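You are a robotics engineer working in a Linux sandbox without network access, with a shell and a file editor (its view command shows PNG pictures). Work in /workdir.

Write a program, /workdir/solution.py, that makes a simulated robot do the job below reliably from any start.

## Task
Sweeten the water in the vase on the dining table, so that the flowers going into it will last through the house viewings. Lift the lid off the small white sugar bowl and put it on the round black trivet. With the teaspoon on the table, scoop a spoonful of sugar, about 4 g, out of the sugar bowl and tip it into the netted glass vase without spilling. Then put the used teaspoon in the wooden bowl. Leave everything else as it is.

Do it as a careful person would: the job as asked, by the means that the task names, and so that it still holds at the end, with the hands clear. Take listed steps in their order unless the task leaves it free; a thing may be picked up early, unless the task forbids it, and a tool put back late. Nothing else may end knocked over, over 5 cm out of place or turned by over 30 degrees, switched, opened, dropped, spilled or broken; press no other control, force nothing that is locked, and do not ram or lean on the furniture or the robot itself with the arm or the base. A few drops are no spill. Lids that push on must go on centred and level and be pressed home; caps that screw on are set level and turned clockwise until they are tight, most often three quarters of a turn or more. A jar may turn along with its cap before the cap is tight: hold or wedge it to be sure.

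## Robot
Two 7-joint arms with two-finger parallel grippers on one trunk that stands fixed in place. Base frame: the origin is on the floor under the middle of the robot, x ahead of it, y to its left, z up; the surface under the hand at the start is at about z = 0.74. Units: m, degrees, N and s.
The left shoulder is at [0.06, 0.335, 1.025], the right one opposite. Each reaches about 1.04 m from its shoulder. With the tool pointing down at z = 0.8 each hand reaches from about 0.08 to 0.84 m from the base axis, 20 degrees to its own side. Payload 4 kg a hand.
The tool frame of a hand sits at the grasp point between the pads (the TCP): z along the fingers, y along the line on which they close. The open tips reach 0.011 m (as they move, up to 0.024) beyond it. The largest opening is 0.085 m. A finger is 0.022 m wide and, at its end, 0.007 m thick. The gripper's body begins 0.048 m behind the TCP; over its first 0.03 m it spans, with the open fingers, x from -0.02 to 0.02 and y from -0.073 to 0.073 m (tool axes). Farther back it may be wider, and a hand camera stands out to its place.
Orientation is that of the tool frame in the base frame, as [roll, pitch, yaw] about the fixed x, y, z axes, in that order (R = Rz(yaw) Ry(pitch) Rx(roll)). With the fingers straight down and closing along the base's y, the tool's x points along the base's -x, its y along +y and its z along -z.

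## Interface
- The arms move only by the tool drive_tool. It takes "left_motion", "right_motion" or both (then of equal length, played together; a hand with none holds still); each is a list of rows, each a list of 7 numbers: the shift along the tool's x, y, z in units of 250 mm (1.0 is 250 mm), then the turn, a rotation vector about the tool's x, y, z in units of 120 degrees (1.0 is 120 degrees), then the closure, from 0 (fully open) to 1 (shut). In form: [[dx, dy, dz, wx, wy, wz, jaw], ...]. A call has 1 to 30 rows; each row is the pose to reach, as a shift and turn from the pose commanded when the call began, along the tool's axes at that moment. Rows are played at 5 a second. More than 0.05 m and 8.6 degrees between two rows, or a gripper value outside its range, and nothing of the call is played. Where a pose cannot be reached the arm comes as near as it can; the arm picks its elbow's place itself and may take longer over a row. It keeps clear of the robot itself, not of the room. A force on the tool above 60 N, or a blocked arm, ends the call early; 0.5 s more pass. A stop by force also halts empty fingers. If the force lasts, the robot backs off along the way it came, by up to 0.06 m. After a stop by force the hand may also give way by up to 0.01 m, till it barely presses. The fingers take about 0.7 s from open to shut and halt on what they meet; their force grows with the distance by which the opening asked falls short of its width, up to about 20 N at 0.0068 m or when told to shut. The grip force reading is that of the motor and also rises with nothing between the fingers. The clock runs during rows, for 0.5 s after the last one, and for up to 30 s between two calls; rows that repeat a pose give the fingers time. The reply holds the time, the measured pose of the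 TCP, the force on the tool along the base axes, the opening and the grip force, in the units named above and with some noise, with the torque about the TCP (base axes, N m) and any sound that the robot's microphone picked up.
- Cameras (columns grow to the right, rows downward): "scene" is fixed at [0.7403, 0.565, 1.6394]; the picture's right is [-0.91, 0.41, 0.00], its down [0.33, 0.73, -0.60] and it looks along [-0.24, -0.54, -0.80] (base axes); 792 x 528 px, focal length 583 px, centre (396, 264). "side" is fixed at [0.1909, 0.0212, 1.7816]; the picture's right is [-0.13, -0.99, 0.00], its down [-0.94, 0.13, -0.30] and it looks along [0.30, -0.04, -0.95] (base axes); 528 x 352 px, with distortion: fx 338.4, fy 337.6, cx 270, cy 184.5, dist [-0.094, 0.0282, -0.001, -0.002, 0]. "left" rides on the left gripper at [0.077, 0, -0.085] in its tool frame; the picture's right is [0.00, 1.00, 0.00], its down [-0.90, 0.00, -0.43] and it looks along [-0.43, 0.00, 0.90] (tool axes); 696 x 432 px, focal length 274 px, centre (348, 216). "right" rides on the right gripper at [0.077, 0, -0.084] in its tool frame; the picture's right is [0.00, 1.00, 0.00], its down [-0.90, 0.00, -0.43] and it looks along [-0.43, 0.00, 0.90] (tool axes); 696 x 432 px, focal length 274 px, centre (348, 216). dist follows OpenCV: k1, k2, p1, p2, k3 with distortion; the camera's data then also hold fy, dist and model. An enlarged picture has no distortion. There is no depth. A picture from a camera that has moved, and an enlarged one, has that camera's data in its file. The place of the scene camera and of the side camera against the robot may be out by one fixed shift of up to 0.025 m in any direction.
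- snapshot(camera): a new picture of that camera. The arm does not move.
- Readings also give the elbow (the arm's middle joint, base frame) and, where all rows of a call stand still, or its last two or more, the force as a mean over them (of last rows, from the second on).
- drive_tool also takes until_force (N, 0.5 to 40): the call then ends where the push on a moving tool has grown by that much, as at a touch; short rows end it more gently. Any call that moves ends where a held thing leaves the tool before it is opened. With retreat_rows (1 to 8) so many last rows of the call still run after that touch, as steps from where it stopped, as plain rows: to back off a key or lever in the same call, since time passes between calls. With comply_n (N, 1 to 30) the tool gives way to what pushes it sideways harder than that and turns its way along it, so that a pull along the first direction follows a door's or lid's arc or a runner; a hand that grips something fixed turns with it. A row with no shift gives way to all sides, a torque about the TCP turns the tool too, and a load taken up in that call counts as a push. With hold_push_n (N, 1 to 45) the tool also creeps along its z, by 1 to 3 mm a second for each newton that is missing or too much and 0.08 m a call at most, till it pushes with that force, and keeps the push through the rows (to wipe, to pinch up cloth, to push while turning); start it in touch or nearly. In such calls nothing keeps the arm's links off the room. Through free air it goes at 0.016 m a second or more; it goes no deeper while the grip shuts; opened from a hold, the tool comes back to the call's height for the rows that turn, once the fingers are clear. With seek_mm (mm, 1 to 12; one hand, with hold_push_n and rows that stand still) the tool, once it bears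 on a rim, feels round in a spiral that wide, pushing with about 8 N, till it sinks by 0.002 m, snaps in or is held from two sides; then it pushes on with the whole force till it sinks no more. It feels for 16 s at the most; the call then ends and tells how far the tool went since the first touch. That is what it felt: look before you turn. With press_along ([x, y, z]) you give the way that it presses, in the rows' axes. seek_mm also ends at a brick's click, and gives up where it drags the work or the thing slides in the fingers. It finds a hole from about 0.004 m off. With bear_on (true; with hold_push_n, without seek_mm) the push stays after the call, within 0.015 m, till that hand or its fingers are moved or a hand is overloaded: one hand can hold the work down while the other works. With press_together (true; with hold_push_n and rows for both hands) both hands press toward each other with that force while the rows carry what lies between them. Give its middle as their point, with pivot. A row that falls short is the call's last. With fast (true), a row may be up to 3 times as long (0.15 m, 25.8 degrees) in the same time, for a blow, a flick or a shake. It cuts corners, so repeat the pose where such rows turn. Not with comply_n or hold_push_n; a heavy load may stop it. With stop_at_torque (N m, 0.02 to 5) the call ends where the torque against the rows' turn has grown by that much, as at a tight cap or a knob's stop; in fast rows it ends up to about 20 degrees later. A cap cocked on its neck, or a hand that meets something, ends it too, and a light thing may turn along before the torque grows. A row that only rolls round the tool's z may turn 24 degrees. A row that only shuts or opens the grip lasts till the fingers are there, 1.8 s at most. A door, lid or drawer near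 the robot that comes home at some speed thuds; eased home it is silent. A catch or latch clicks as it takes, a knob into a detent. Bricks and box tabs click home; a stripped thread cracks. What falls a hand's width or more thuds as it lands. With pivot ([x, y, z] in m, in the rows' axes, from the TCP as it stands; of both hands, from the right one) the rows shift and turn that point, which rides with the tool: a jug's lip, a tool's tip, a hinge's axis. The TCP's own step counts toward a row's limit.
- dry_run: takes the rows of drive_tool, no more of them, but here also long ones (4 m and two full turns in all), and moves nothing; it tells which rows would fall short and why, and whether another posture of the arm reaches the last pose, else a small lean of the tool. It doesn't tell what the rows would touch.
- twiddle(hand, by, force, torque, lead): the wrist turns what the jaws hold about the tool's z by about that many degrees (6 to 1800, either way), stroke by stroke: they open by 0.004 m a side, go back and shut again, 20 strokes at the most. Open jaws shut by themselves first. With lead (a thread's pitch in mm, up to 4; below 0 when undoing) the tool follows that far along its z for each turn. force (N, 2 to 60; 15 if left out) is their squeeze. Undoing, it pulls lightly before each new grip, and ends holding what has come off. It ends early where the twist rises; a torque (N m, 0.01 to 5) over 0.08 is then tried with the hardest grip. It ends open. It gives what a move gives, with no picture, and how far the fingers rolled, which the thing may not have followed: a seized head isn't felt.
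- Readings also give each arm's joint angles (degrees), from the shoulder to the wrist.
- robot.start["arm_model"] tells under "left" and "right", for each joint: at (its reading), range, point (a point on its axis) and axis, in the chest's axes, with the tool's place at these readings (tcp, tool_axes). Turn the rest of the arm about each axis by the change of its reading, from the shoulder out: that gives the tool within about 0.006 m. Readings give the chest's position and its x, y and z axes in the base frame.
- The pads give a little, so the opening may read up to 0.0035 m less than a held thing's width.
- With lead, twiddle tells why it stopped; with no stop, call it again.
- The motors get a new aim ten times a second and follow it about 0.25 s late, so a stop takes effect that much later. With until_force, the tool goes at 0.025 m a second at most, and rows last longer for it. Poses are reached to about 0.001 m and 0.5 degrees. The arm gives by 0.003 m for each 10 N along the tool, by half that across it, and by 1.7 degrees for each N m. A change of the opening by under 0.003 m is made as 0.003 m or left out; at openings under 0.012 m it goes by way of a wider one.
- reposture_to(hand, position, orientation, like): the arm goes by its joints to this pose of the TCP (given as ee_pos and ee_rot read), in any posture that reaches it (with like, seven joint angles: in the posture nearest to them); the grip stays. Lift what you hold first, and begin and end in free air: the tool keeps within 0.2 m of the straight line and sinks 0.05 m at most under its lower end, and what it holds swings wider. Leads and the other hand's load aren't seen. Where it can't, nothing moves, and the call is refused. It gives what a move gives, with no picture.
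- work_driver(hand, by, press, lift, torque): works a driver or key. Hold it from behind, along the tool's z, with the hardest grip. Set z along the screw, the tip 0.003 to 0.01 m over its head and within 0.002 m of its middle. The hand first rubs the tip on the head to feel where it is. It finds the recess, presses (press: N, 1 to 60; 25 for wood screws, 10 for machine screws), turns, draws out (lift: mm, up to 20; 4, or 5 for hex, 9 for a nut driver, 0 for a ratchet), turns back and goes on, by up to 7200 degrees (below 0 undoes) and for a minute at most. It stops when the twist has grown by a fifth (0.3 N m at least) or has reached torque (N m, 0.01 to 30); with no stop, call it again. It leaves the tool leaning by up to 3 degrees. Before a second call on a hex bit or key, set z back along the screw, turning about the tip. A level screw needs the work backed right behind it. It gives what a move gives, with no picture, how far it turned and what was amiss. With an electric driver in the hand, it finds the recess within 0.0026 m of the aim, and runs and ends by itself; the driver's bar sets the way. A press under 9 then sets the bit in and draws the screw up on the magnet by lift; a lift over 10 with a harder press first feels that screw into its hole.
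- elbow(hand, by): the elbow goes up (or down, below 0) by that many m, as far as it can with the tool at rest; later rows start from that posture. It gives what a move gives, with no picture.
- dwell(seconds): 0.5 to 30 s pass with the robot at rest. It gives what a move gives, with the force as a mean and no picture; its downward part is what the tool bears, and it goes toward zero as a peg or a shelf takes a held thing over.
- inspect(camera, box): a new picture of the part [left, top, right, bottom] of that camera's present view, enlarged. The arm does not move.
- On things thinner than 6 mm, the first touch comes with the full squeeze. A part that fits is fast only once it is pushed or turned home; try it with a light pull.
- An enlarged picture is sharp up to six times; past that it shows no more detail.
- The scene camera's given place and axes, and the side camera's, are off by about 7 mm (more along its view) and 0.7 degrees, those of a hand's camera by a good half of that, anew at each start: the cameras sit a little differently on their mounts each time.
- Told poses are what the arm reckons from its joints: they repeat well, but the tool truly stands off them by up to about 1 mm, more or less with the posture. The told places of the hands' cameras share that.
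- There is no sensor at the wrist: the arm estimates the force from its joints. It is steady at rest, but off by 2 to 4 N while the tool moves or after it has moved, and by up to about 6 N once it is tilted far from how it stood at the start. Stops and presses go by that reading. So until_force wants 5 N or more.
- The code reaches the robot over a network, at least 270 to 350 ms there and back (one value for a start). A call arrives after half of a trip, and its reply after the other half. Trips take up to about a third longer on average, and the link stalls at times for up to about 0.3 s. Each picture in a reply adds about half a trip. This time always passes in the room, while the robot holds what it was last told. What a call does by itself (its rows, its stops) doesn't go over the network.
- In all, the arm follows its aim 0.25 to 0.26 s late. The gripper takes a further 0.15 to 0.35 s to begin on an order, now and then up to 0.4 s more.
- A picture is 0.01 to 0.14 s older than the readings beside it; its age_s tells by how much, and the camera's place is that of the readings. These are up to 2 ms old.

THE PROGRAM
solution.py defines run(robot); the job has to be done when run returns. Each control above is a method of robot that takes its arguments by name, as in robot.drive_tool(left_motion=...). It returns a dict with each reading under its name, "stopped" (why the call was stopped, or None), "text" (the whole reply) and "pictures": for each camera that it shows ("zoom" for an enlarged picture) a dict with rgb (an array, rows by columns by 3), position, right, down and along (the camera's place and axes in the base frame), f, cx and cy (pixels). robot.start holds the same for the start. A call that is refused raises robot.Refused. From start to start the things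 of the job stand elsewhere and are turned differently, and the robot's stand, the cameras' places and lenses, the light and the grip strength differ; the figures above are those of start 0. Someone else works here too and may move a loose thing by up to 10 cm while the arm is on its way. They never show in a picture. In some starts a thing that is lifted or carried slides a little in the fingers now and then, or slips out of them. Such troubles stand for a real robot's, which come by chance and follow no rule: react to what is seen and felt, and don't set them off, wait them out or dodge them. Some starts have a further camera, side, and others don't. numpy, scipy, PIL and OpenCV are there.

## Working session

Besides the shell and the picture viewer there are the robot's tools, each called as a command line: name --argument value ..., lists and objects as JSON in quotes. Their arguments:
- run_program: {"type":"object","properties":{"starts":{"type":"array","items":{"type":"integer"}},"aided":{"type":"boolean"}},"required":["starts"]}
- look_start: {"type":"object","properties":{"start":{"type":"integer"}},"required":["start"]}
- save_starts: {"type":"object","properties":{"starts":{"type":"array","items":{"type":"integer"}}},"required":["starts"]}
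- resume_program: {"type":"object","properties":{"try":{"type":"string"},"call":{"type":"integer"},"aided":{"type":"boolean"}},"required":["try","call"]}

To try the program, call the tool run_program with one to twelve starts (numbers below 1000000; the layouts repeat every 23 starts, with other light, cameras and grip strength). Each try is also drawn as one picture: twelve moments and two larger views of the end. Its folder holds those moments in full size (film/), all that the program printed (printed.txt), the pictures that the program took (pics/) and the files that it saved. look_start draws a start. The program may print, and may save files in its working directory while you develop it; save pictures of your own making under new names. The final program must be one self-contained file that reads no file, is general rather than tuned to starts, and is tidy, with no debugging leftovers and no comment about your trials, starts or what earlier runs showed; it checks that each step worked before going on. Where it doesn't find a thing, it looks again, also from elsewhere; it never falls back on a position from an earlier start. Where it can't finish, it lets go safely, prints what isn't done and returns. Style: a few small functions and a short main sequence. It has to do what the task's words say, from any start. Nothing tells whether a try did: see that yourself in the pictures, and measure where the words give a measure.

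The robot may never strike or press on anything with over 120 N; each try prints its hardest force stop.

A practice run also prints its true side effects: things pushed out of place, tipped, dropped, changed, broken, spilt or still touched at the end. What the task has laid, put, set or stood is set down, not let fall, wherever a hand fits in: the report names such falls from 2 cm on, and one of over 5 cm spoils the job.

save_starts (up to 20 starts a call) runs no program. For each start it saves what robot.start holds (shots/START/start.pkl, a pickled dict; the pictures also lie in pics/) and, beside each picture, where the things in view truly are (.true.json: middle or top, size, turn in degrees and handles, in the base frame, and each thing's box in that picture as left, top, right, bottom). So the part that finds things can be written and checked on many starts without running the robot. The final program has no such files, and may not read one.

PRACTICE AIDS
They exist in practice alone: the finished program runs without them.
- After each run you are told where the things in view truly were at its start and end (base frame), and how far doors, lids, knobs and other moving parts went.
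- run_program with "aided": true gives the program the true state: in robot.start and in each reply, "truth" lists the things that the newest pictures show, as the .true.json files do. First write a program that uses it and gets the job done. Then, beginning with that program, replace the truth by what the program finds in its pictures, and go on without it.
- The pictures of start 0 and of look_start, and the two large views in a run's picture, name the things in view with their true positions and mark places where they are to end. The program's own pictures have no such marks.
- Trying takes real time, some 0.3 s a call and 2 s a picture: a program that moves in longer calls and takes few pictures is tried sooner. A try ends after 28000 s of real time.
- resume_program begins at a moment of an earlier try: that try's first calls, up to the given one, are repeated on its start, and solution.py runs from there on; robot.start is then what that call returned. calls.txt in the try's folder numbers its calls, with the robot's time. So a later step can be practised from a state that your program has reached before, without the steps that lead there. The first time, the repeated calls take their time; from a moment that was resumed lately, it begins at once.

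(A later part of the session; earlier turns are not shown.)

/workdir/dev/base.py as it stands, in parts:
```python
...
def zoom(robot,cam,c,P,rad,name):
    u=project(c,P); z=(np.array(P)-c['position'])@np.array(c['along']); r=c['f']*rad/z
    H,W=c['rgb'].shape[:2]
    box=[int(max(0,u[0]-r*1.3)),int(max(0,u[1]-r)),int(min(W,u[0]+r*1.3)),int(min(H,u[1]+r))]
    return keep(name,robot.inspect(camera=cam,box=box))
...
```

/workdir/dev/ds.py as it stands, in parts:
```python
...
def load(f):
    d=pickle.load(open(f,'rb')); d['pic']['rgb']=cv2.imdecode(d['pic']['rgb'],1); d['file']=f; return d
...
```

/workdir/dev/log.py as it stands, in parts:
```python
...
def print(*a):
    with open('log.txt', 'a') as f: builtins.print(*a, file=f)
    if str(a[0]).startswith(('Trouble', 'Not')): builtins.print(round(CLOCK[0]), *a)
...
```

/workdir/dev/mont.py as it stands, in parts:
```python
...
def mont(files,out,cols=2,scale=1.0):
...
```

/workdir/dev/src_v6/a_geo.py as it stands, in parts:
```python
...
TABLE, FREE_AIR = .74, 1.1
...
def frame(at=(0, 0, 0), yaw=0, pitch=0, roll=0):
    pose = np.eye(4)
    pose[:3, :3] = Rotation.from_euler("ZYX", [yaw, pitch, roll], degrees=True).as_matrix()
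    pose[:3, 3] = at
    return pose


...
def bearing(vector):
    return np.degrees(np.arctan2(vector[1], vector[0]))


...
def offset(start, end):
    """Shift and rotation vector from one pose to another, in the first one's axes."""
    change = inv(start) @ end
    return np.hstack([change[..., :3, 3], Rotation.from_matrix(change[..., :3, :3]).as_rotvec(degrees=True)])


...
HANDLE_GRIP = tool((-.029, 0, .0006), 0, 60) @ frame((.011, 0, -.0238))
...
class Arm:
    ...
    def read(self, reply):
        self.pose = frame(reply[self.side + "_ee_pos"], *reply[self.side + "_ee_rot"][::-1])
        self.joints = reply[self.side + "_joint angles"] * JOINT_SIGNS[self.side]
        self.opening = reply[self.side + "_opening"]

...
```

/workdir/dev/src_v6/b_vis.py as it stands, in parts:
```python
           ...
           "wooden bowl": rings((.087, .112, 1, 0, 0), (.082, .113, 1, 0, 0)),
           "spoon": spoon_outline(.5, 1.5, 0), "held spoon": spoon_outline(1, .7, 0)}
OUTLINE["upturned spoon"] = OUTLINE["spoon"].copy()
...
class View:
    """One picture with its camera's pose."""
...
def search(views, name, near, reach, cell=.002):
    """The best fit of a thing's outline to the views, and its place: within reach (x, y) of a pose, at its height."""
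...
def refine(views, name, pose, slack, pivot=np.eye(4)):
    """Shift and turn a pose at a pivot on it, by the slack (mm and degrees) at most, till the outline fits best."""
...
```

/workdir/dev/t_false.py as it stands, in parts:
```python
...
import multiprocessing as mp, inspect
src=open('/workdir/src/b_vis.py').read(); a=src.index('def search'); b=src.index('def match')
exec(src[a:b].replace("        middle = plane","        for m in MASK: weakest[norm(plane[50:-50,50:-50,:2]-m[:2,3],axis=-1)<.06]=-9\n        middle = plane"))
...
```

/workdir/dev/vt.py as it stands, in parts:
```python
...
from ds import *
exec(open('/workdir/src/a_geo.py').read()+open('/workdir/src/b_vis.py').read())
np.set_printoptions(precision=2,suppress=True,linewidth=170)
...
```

run_program --starts '[130,131,132,133,134,135,136,137,138,139,140,141]'

```text
start 130: the program ran to its end; ended at 246 s after 92 calls; force stops 0; side effects: none; picture: runs/051_start130/film.png
truly, at the start (base frame, m): sugar bowl lid middle [0.63, 0.0, 0.816], turned -90.0 degrees; trivet middle [0.62, 0.27, 0.749], turned -90.0 degrees; teaspoon middle [0.691, -0.229, 0.747], turned -132.0 degrees; sugar bowl middle [0.63, 0.0, 0.772], turned -90.0 degrees; netted glass vase middle [0.987, 0.007, 0.839], turned -5.0 degrees; wooden bowl middle [0.279, 0.048, 0.798], turned -78.0 degrees; salt shaker middle [0.45, 0.45, 0.784], turned -90.0 degrees; checked place mat middle [0.361, 0.084, 0.741], its own corners [[0.213, 0.311, 0.742], [0.214, -0.131, 0.742], [0.506, -0.138, 0.742], [0.505, 0.304, 0.742]], 100% lying open
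truly, at the end (base frame, m): sugar bowl lid middle [0.618, 0.269, 0.776], turned -42.0 degrees; trivet middle [0.62, 0.27, 0.749], turned -90.0 degrees; teaspoon middle [0.288, 0.035, 0.789], turned 129.0 degrees; sugar bowl middle [0.63, 0.0, 0.772], turned -90.0 degrees; netted glass vase middle [0.987, 0.007, 0.839], turned -5.0 degrees; wooden bowl middle [0.279, 0.048, 0.798], turned -78.0 degrees

start 131: the program ran to its end; ended at 207 s after 78 calls; force stops 0; side effects: none; picture: runs/051_start131/film.png
truly, at the start (base frame, m): sugar bowl lid middle [0.63, 0.05, 0.816], turned -90.0 degrees; trivet middle [0.62, 0.32, 0.749], turned -90.0 degrees; teaspoon middle [0.513, -0.334, 0.747], turned -18.0 degrees; sugar bowl middle [0.63, 0.05, 0.772], turned -90.0 degrees; netted glass vase middle [0.984, 0.024, 0.839], turned 21.0 degrees; wooden bowl middle [0.303, 0.019, 0.798], turned -163.0 degrees; checked place mat middle [0.361, 0.134, 0.741], its own corners [[0.213, 0.361, 0.742], [0.214, -0.081, 0.742], [0.506, -0.088, 0.742], [0.505, 0.354, 0.742]], 100% lying open
truly, at the end (base frame, m): sugar bowl lid middle [0.618, 0.32, 0.776], turned -49.0 degrees; trivet middle [0.62, 0.32, 0.749], turned -90.0 degrees; teaspoon middle [0.313, 0.033, 0.79], turned -141.0 degrees; sugar bowl middle [0.63, 0.05, 0.772], turned -90.0 degrees; netted glass vase middle [0.984, 0.024, 0.839], turned 21.0 degrees; wooden bowl middle [0.303, 0.019, 0.798], turned -163.0 degrees

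start 132: the program ran to its end; ended at 246 s after 92 calls; force stops 0; side effects: none; picture: runs/051_start132/film.png
truly, at the start (base frame, m): sugar bowl lid middle [0.63, 0.0, 0.816], turned -90.0 degrees; trivet middle [0.62, 0.27, 0.749], turned -90.0 degrees; teaspoon middle [0.696, -0.372, 0.747], turned 123.0 degrees; sugar bowl middle [0.63, 0.0, 0.772], turned -90.0 degrees; netted glass vase middle [0.931, -0.039, 0.839], turned 10.0 degrees; wooden bowl middle [0.44, -0.009, 0.798], turned 155.0 degrees; checked place mat middle [0.361, 0.084, 0.741], its own corners [[0.213, 0.311, 0.742], [0.214, -0.131, 0.742], [0.506, -0.138, 0.742], [0.505, 0.304, 0.742]], 100% lying open; salt shaker middle [0.45, 0.45, 0.784], turned -90.0 degrees
truly, at the end (base frame, m): sugar bowl lid middle [0.622, 0.269, 0.776], turned -26.0 degrees; trivet middle [0.62, 0.27, 0.749], turned -90.0 degrees; teaspoon middle [0.439, 0.006, 0.79], turned -94.0 degrees; sugar bowl middle [0.63, 0.0, 0.772], turned -90.0 degrees; netted glass vase middle [0.931, -0.039, 0.839], turned 10.0 degrees; wooden bowl middle [0.44, -0.009, 0.798], turned 155.0 degrees

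start 133: the program ran to its end; ended at 237 s after 91 calls; force stops 0; side effects: none; picture: runs/051_start133/film.png
truly, at the start (base frame, m): sugar bowl lid middle [0.63, -0.05, 0.816], turned -90.0 degrees; trivet middle [0.62, 0.22, 0.749], turned -90.0 degrees; teaspoon middle [0.61, -0.235, 0.747], turned -40.0 degrees; sugar bowl middle [0.63, -0.05, 0.772], turned -90.0 degrees; netted glass vase middle [0.983, -0.054, 0.839], turned -102.0 degrees; wooden bowl middle [0.292, -0.083, 0.798], turned -5.0 degrees; checked place mat middle [0.361, 0.034, 0.741], its own corners [[0.212, 0.261, 0.742], [0.214, -0.181, 0.742], [0.506, -0.188, 0.742], [0.505, 0.254, 0.742]], 100% lying open; salt shaker middle [0.45, 0.4, 0.784], turned -90.0 degrees
truly, at the end (base frame, m): sugar bowl lid middle [0.619, 0.218, 0.776], turned -57.0 degrees; trivet middle [0.62, 0.22, 0.749], turned -90.0 degrees; teaspoon middle [0.306, -0.09, 0.789], turned 148.0 degrees; sugar bowl middle [0.63, -0.05, 0.772], turned -90.0 degrees; netted glass vase middle [0.983, -0.054, 0.839], turned -102.0 degrees; wooden bowl middle [0.292, -0.083, 0.798], turned -5.0 degrees

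start 134: the program ran to its end; ended at 319 s after 122 calls; force stops 0; side effects: none; picture: runs/051_start134/film.png
truly, at the start (base frame, m): sugar bowl lid middle [0.63, -0.1, 0.816], turned -90.0 degrees; trivet middle [0.62, 0.17, 0.749], turned -90.0 degrees; teaspoon middle [0.619, -0.279, 0.747], turned 138.0 degrees; sugar bowl middle [0.63, -0.1, 0.772], turned -90.0 degrees; netted glass vase middle [0.796, -0.073, 0.839], turned -163.0 degrees; wooden bowl middle [0.442, -0.068, 0.798], turned 49.0 degrees; checked place mat middle [0.361, -0.016, 0.741], its own corners [[0.213, 0.211, 0.742], [0.214, -0.231, 0.742], [0.506, -0.238, 0.742], [0.505, 0.204, 0.742]], 100% lying open
truly, at the end (base frame, m): sugar bowl lid middle [0.621, 0.17, 0.776], turned -32.0 degrees; trivet middle [0.62, 0.17, 0.749], turned -90.0 degrees; teaspoon middle [0.444, -0.088, 0.794], turned 95.0 degrees; sugar bowl middle [0.63, -0.1, 0.772], turned -90.0 degrees; netted glass vase middle [0.796, -0.073, 0.839], turned -163.0 degrees; wooden bowl middle [0.442, -0.068, 0.798], turned 49.0 degrees
Trouble: the fingers missed the spoon

start 135: the program ran to its end; ended at 253 s after 92 calls; force stops 0; side effects: none; picture: runs/051_start135/film.png
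truly, at the start (base frame, m): sugar bowl lid middle [0.63, 0.45, 0.816], turned -90.0 degrees; trivet middle [0.62, 0.72, 0.749], turned -90.0 degrees; teaspoon middle [0.629, 0.104, 0.747], turned 32.0 degrees; sugar bowl middle [0.63, 0.45, 0.772], turned -90.0 degrees; netted glass vase middle [1.023, 0.444, 0.839], turned 125.0 degrees; wooden bowl middle [0.397, 0.32, 0.799], turned -133.0 degrees; checked place mat middle [0.362, 0.534, 0.741], its own corners [[0.213, 0.761, 0.742], [0.214, 0.319, 0.742], [0.506, 0.312, 0.742], [0.505, 0.754, 0.742]], 100% lying open
truly, at the end (base frame, m): sugar bowl lid middle [0.621, 0.719, 0.776], turned -68.0 degrees; trivet middle [0.62, 0.72, 0.749], turned -90.0 degrees; teaspoon middle [0.4, 0.335, 0.791], turned -105.0 degrees; sugar bowl middle [0.63, 0.45, 0.772], turned -90.0 degrees; netted glass vase middle [1.023, 0.444, 0.839], turned 125.0 degrees; wooden bowl middle [0.397, 0.32, 0.799], turned -133.0 degrees

start 136: the program ran to its end; ended at 199 s after 76 calls; force stops 0; side effects: none; picture: runs/051_start136/film.png
truly, at the start (base frame, m): sugar bowl lid middle [0.68, 0.0, 0.816], turned -90.0 degrees; trivet middle [0.67, 0.27, 0.749], turned -90.0 degrees; teaspoon middle [0.706, -0.281, 0.747], turned 86.0 degrees; sugar bowl middle [0.68, 0.0, 0.772], turned -90.0 degrees; netted glass vase middle [0.896, -0.058, 0.839], turned 2.0 degrees; wooden bowl middle [0.43, -0.053, 0.798], turned -141.0 degrees; checked place mat middle [0.411, 0.084, 0.741], its own corners [[0.263, 0.311, 0.742], [0.264, -0.131, 0.742], [0.556, -0.138, 0.742], [0.555, 0.304, 0.742]], 100% lying open
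truly, at the end (base frame, m): sugar bowl lid middle [0.67, 0.268, 0.776], turned -68.0 degrees; trivet middle [0.67, 0.27, 0.749], turned -90.0 degrees; teaspoon middle [0.415, -0.049, 0.791], turned -23.0 degrees; sugar bowl middle [0.68, 0.0, 0.772], turned -90.0 degrees; netted glass vase middle [0.896, -0.058, 0.839], turned 2.0 degrees; wooden bowl middle [0.43, -0.053, 0.798], turned -141.0 degrees

start 137: the program ran to its end; ended at 245 s after 91 calls; force stops 0; side effects: none; picture: runs/051_start137/film.png
truly, at the start (base frame, m): sugar bowl lid middle [0.63, -0.05, 0.816], turned -90.0 degrees; trivet middle [0.62, 0.22, 0.749], turned -90.0 degrees; teaspoon middle [0.442, -0.285, 0.747], turned 56.0 degrees; sugar bowl middle [0.63, -0.05, 0.772], turned -90.0 degrees; netted glass vase middle [0.832, -0.073, 0.839], turned -29.0 degrees; wooden bowl middle [0.347, 0.016, 0.798], turned -143.0 degrees; checked place mat middle [0.361, 0.034, 0.741], its own corners [[0.213, 0.261, 0.742], [0.214, -0.181, 0.742], [0.506, -0.188, 0.742], [0.505, 0.254, 0.742]], 100% lying open; salt shaker middle [0.45, 0.4, 0.784], turned -90.0 degrees
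truly, at the end (base frame, m): sugar bowl lid middle [0.621, 0.22, 0.776], turned -57.0 degrees; trivet middle [0.62, 0.22, 0.749], turned -90.0 degrees; teaspoon middle [0.328, 0.01, 0.794], turned 22.0 degrees; sugar bowl middle [0.63, -0.05, 0.772], turned -90.0 degrees; netted glass vase middle [0.832, -0.073, 0.839], turned -29.0 degrees; wooden bowl middle [0.347, 0.016, 0.798], turned -143.0 degrees

start 138: the program ran to its end; ended at 353 s after 122 calls; force stops 0; side effects: none; picture: runs/051_start138/film.png
truly, at the start (base frame, m): sugar bowl lid middle [0.68, 0.0, 0.816], turned -90.0 degrees; trivet middle [0.67, 0.27, 0.749], turned -90.0 degrees; teaspoon middle [0.401, -0.253, 0.747], turned 1.0 degrees; sugar bowl middle [0.68, 0.0, 0.772], turned -90.0 degrees; netted glass vase middle [0.819, -0.003, 0.839], turned -174.0 degrees; wooden bowl middle [0.398, 0.125, 0.798], turned 171.0 degrees
truly, at the end (base frame, m): sugar bowl lid middle [0.67, 0.271, 0.776], turned -23.0 degrees; trivet middle [0.67, 0.27, 0.749], turned -90.0 degrees; teaspoon middle [0.387, 0.114, 0.789], turned 41.0 degrees; sugar bowl middle [0.68, 0.0, 0.772], turned -90.0 degrees; netted glass vase middle [0.819, -0.003, 0.839], turned -174.0 degrees; wooden bowl middle [0.397, 0.125, 0.798], turned 171.0 degrees
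Trouble: the spoon slipped out

start 139: the program ran to its end; ended at 235 s after 92 calls; force stops 0; side effects: none; picture: runs/051_start139/film.png
truly, at the start (base frame, m): sugar bowl lid middle [0.63, -0.05, 0.816], turned -90.0 degrees; trivet middle [0.62, 0.22, 0.749], turned -90.0 degrees; teaspoon middle [0.486, -0.387, 0.747], turned 20.0 degrees; sugar bowl middle [0.63, -0.05, 0.772], turned -90.0 degrees; netted glass vase middle [0.785, -0.055, 0.839], turned 6.0 degrees; wooden bowl middle [0.4, -0.116, 0.798], turned 70.0 degrees; checked place mat middle [0.361, 0.034, 0.741], its own corners [[0.213, 0.261, 0.742], [0.214, -0.181, 0.742], [0.506, -0.188, 0.742], [0.505, 0.254, 0.742]], 100% lying open; salt shaker middle [0.45, 0.4, 0.784], turned -90.0 degrees
truly, at the end (base frame, m): sugar bowl lid middle [0.62, 0.22, 0.776], turned -48.0 degrees; trivet middle [0.62, 0.22, 0.749], turned -90.0 degrees; teaspoon middle [0.387, -0.106, 0.79], turned -32.0 degrees; sugar bowl middle [0.63, -0.05, 0.772], turned -90.0 degrees; netted glass vase middle [0.785, -0.055, 0.839], turned 6.0 degrees; wooden bowl middle [0.4, -0.116, 0.798], turned 70.0 degrees

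start 140: the program ran to its end; ended at 219 s after 78 calls; force stops 0; side effects: none; picture: runs/051_start140/film.png
truly, at the start (base frame, m): sugar bowl lid middle [0.63, -0.05, 0.816], turned -90.0 degrees; trivet middle [0.62, 0.22, 0.749], turned -90.0 degrees; teaspoon middle [0.373, -0.421, 0.747], turned -110.0 degrees; sugar bowl middle [0.63, -0.05, 0.772], turned -90.0 degrees; netted glass vase middle [0.894, -0.101, 0.839], turned 21.0 degrees; wooden bowl middle [0.331, 0.044, 0.798], turned 141.0 degrees; checked place mat middle [0.361, 0.034, 0.741], its own corners [[0.213, 0.261, 0.742], [0.214, -0.181, 0.742], [0.506, -0.188, 0.742], [0.505, 0.254, 0.742]], 100% lying open
truly, at the end (base frame, m): sugar bowl lid middle [0.619, 0.219, 0.776], turned -58.0 degrees; trivet middle [0.62, 0.22, 0.749], turned -90.0 degrees; teaspoon middle [0.316, 0.031, 0.794], turned 42.0 degrees; sugar bowl middle [0.63, -0.05, 0.772], turned -90.0 degrees; netted glass vase middle [0.894, -0.101, 0.839], turned 21.0 degrees; wooden bowl middle [0.331, 0.044, 0.798], turned 141.0 degrees

start 141: the program ran to its end; ended at 235 s after 92 calls; force stops 0; side effects: none; picture: runs/051_start141/film.png
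truly, at the start (base frame, m): sugar bowl lid middle [0.63, -0.05, 0.816], turned -90.0 degrees; trivet middle [0.62, 0.22, 0.749], turned -90.0 degrees; teaspoon middle [0.542, -0.159, 0.747], turned -99.0 degrees; sugar bowl middle [0.63, -0.05, 0.772], turned -90.0 degrees; netted glass vase middle [0.872, -0.061, 0.839], turned -155.0 degrees; wooden bowl middle [0.374, -0.023, 0.798], turned 94.0 degrees; salt shaker middle [0.45, 0.4, 0.784], turned -90.0 degrees; checked place mat middle [0.361, 0.034, 0.741], its own corners [[0.213, 0.261, 0.742], [0.214, -0.181, 0.742], [0.506, -0.188, 0.742], [0.505, 0.254, 0.742]], 100% lying open
truly, at the end (base frame, m): sugar bowl lid middle [0.621, 0.22, 0.776], turned -57.0 degrees; trivet middle [0.62, 0.22, 0.749], turned -90.0 degrees; teaspoon middle [0.383, -0.036, 0.789], turned 119.0 degrees; sugar bowl middle [0.63, -0.05, 0.772], turned -90.0 degrees; netted glass vase middle [0.872, -0.061, 0.839], turned -155.0 degrees; wooden bowl middle [0.374, -0.023, 0.798], turned 94.0 degrees
```

```bash
cd /workdir; cat dev/verify.py; python3 dev/verify.py '051_*'
```

```text
import sys,glob,cv2,numpy as np; sys.path.insert(0,'/workdir/dev'); from mont import mont
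ims=[]
for r in sorted(glob.glob('/workdir/runs/'+sys.argv[1])):
    z=sorted(glob.glob(r+'/pics/*_zoom.png')); allp=sorted(glob.glob(r+'/pics/*.png'))
    n=int(z[-2].split('/')[-1][:3]); wide=glob.glob(f'{r}/pics/{n-1:03d}_*.png')[0]
    for k,f in enumerate([z[-3],z[-2],wide,allp[-1]]):
        i=cv2.imread(f)
        if k==2: i=i[20:280,140:556]
        if k==3: i=i[60:380,92:604]
        i=cv2.resize(i,(240,150),interpolation=cv2.INTER_AREA)
        if k==0: cv2.putText(i,r.split('start')[-1],(4,20),0,.7,(0,255,255),2)
        ims.append(i)
mont(ims,'/workdir/m.png',8,1)
```

View /workdir/m.png

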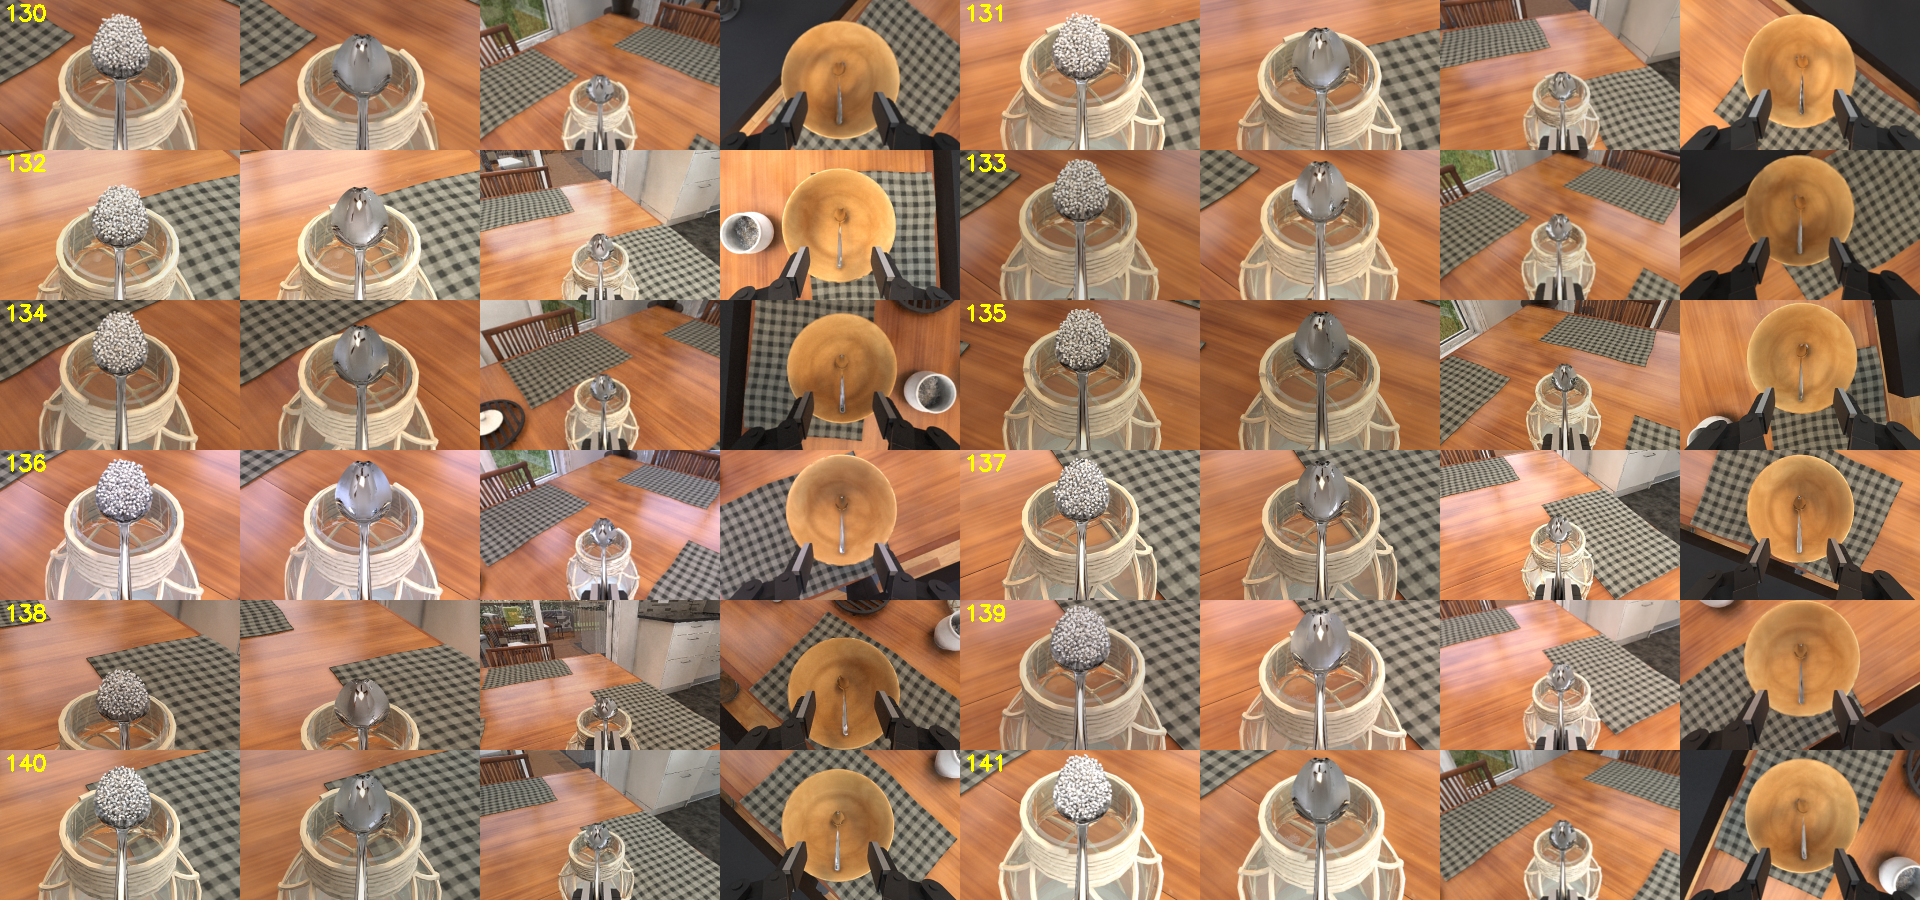

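```bash
cd /workdir && cat dev/mont.py; ls runs/051_start138/pics runs/051_start134/pics | tr '\n' ' '; echo; cut -c1-150 runs/051_start134/calls.txt | sed -n 28,62p; python3 - <<'E'
import sys,glob,cv2; sys.path.insert(0,'dev'); from mont import mont
ims=[cv2.resize(cv2.imread(f),(384,240),interpolation=cv2.INTER_AREA) for f in sorted(glob.glob('runs/051_start138/pics/*zoom.png'))[-6:]+sorted(glob.glob('runs/051_start139/pics/*zoom.png'))[-6:]]
mont(ims,'m.png',6,.8)
E
```

```text
import cv2,numpy as np,sys
def mont(files,out,cols=2,scale=1.0):
    ims=[cv2.imread(f) if isinstance(f,str) else f for f in files]
    ims=[cv2.resize(i,None,fx=scale,fy=scale,interpolation=cv2.INTER_AREA) if scale!=1 else i for i in ims]
    H=max(i.shape[0] for i in ims); W=max(i.shape[1] for i in ims)
    rows=(len(ims)+cols-1)//cols
    M=np.zeros((rows*H,cols*W,3),np.uint8)
    for k,i in enumerate(ims):
        M[k//cols*H:k//cols*H+i.shape[0],k%cols*W:k%cols*W+i.shape[1]]=i
    cv2.imwrite(out,M)
if __name__=='__main__':
    mont(sys.argv[3:],'/workdir/m.png',int(sys.argv[1]),float(sys.argv[2]))
runs/051_start134/pics: 000_left.json 000_left.png 000_right.json 000_right.png 000_scene.json 000_scene.png 000_side.json 000_side.png 009_left.json 009_left.png 011_left.json 011_left.png 014_left.json 014_left.png 019_right.json 019_right.png 021_right.json 021_right.png 024_right.json 024_right.png 029_left.json 029_left.png 035_left.json 035_left.png 042_left.json 042_left.png 043_left.json 043_left.png 049_right.json 049_right.png 069_left.json 069_left.png 071_left.json 071_left.png 073_left.json 073_left.png 078_right.json 078_right.png 081_right.json 081_right.png 083_right.json 083_right.png 088_right.json 088_right.png 105_right.json 105_right.png 106_right.json 106_right.png 116_right.json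 116_right.png 117_zoom.json 117_zoom.png 120_right.json 120_right.png 121_right.json 121_right.png 122_zoom.json 122_zoom.png 126_right.json 126_right.png 128_zoom.json 128_zoom.png 131_right.json 131_right.png 132_right.json 132_right.png 133_zoom.json 133_zoom.png 137_right.json 137_right.png 138_zoom.json 138_zoom.png 140_right.json 140_right.png 141_right.json 141_right.png 142_zoom.json 142_zoom.png 148_right.json 148_right.png 149_right.json 149_right.png  runs/051_start138/pics: 000_left.json 000_left.png 000_right.json 000_right.png 000_scene.json 000_scene.png 000_side.json 000_side.png 008_left.json 008_left.png 010_left.json 010_left.png 013_left.json 013_left.png 019_right.json 019_right.png 021_right.json 021_right.png 024_right.json 024_right.png 029_left.json 029_left.png 036_left.json 036_left.png 042_left.json 042_left.png 043_left.json 043_left.png 049_left.json 049_left.png 069_left.json 069_left.png 071_left.json 071_left.png 074_left.json 074_left.png 079_right.json 079_right.png 081_right.json 081_right.png 083_right.json 083_right.png 088_left.json 088_left.png 106_left.json 106_left.png 107_left.json 107_left.png 117_left.json 117_left.png 118_zoom.json 118_zoom.png 120_left.json 120_left.png 121_left.json 121_left.png 123_zoom.json 123_zoom.png 127_left.json 127_left.png 128_zoom.json 128_zoom.png 132_left.json 132_left.png 133_left.json 133_left.png 134_zoom.json 134_zoom.png 138_left.json 138_left.png 139_zoom.json 139_zoom.png 141_left.json 141_left.png 142_left.json 142_left.png 143_zoom.json 143_zoom.png 149_left.json 149_left.png 150_left.json 150_left.png 
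28 91.8 s drive_tool
29 93.4 s drive_tool
30 95.0 s drive_tool
31 95.4 s snapshot
32 96.6 s snapshot
33 99.5 s drive_tool
34 102.5 s reposture_to
35 111.8 s drive_tool
36 112.2 s snapshot
37 115.1 s drive_tool
38 116.5 s drive_tool
39 118.9 s drive_tool
40 119.9 s drive_tool
41 121.5 s drive_tool
42 122.9 s drive_tool
43 124.3 s drive_tool
44 125.3 s reposture_to
45 127.2 s drive_tool
46 128.8 s drive_tool
47 131.9 s drive_tool
48 139.2 s reposture_to
49 146.4 s reposture_to
50 148.0 s drive_tool
51 148.3 s snapshot
52 151.5 s drive_tool
53 151.8 s snapshot
54 155.2 s drive_tool
55 155.5 s snapshot
56 159.8 s reposture_to
57 164.8 s reposture_to
58 166.3 s drive_tool
59 166.6 s snapshot
60 170.0 s drive_tool
61 170.3 s snapshot
62 173.8 s drive_tool
```

View /workdir/m.png

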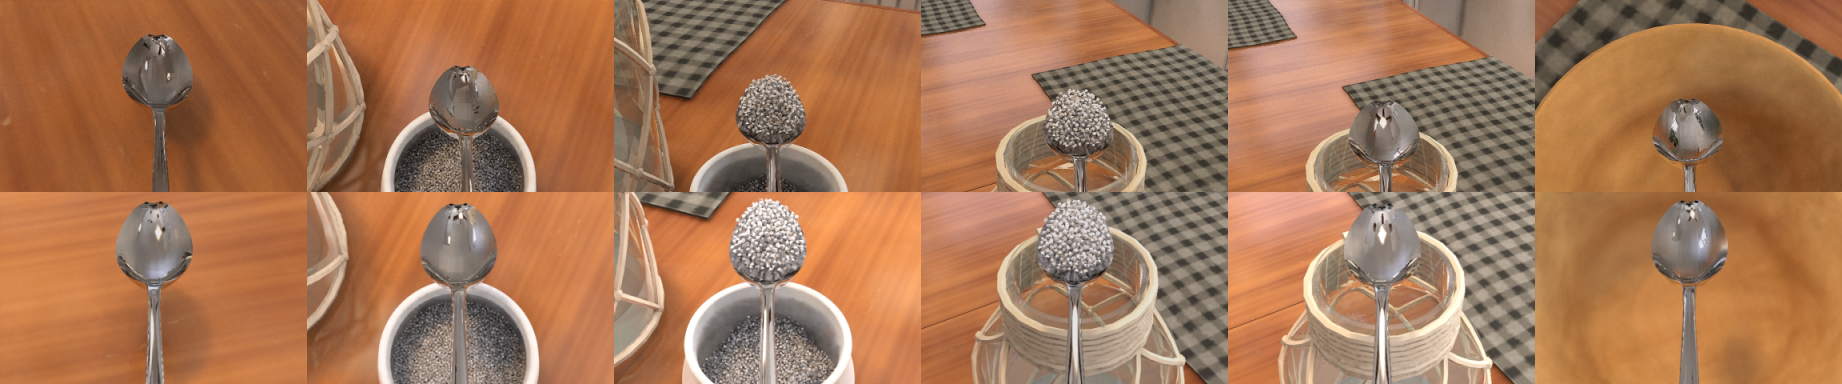

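```bash
cd /workdir && ls runs/051_start138 && cat runs/051_start138/pics/142_left.json && cat runs/051_start138/pics/000_left.json; grep -h "held" runs/0[2-4]*/log.txt | awk '{for(i=1;i<=NF;i++) if($i=="dip") print $(i+1), $(i-1)}' | sort -n | awk '{a[NR]=$0} END{print NR; for(k=0;k<6;k++) print a[k+1]; print "..."; for(k=12;k>=0;k--) print a[NR-k]}'
```

```text
calls.txt
film
film.png
pics
printed.txt
solution.py
{"position": [0.3746, 0.1065, 1.0512], "right": [0.618, -0.7857, -0.0267], "down": [-0.7646, -0.5929, -0.2527], "along": [0.1827, 0.1766, -0.9672], "f": 273.9, "cx": 348.0, "cy": 216.0, "age_s": 0.043}{"position": [0.3223, 0.226, 1.2604], "right": [0.0028, 1.0, 0.0001], "down": [0.9034, -0.0025, 0.4289], "along": [0.4289, -0.0012, -0.9034], "f": 273.9, "cx": 348.0, "cy": 216.0, "age_s": 0.032}332
-6.2 -0.5
-6.0 -1.3
-5.9 -0.5
-5.4 -1.1
-5.4 -1.5
-5.2 -0.4
...
7.7 9.2
7.8 9.5
8.5 14.5
8.8 12.3
8.9 12.8
9.7 7.7
9.7 7.8
9.8 8.6
10.9 14.6
11.1 11.1
12.0 14.2
13.1 11.6
13.1 15.1
```

```bash
cd /workdir && cat > dev/dip.py <<'E'
"""python3 dev/dip.py RUNGLOB : offline in-hand fit of each zoom picture with a wide slack"""
import sys,glob,json,os; os.chdir('/workdir')
exec(open('src/a_geo.py').read()+open('src/b_vis.py').read())
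def pic(f):
    p=json.load(open(f[:-3]+'json')); p['rgb']=cv2.imread(f)[...,::-1].copy(); return View(p,np.eye(4))
for r in sorted(glob.glob('runs/'+sys.argv[1])):
    out=[]
    for z in sorted(glob.glob(r+'/pics/*zoom.png')):
        n=int(z.split('/')[-1][:3]); w=[f for f in sorted(glob.glob(r+'/pics/*.png')) if int(f.split('/')[-1][:3])<n][-1]
        view,close=pic(w),pic(z); M=np.eye(4); M[:3]=np.array([(0,1,0),(-.9034,0,-.4289),(-.4289,0,.9034),(.077,0,-.085)]).T
        T=view.told@inv(M); S=T@inv(HANDLE_GRIP); G=frame((-.025,0,.005),0,-11)
        fit,sp=refine([view,close],'held spoon',S,(35,6,2,3,40,2),G)
        o=offset(sp@G,S@G)*np.repeat([1000,1],3); out.append(f'{fit:.2f}/{o[0]:.0f}/{-o[4]:.0f}')
    print(r[5:],*out,flush=True)
E
python3 dev/dip.py '051_start13[89]'; python3 dev/dip.py '047_start11[4678]'; python3 dev/dip.py '046_start10[47]'
```

```text
051_start138 0.99/3/5 0.68/11/12 0.77/13/13 0.58/18/15 0.65/19/18 0.84/20/18
051_start139 1.03/-1/-3 0.83/-2/-3 0.78/-2/-3 0.67/1/-5 0.63/-2/-2 0.96/-1/-3
047_start114 1.08/0/-0 1.01/-2/1 0.90/-2/1 0.75/-2/0 0.86/-1/-0 0.87/3/0 1.01/5/3
047_start116 1.04/-5/0 0.84/-2/4 0.76/4/-4 0.82/6/-2 0.72/8/1 0.96/7/0
047_start117 0.90/3/-2 0.96/0/-0 0.88/0/-1 0.70/-1/-0 0.64/5/-1 0.75/1/3 0.99/7/5
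047_start118 0.83/-4/-1 1.13/3/-1 0.97/3/-0 0.85/4/0 0.77/5/-0 0.72/5/0 1.05/5/-0
046_start104 0.95/-2/-4 0.94/-2/-4 0.81/-5/-3 0.69/-3/-4 0.66/-2/-5 0.72/-2/-5 0.93/-3/-4
046_start107 0.82/0/-2 0.92/2/-2 0.74/1/-2 0.63/2/-4 0.69/8/-2 0.76/12/3 0.93/12/3
```

```bash
cd /workdir && python3 - <<'E'
import sys,glob,json,os
exec(open('src/a_geo.py').read()+open('src/b_vis.py').read())
sys.path.insert(0,'dev'); from mont import mont
def pic(f):
    p=json.load(open(f[:-3]+'json')); p['rgb']=cv2.imread(f)[...,::-1].copy(); return View(p,np.eye(4))
r='runs/051_start134/pics/'
for n in ('049','088','105'):
    v=pic(r+n+'_right.png'); fit,P=search([v],'spoon',frame((.619,-.279,TABLE)),(.15,.15)); print(n,round(fit,2),P[:2,3].round(3),round(bearing(P[:3,0])))
mont([r+n+'_right.png' for n in ('049','088','105')],'m.png',3,.7)
E
```

```text
049 1.65 [ 0.621 -0.277] 138
088 1.5 [ 0.619 -0.371] 120
105 1.57 [ 0.617 -0.375] 66
```

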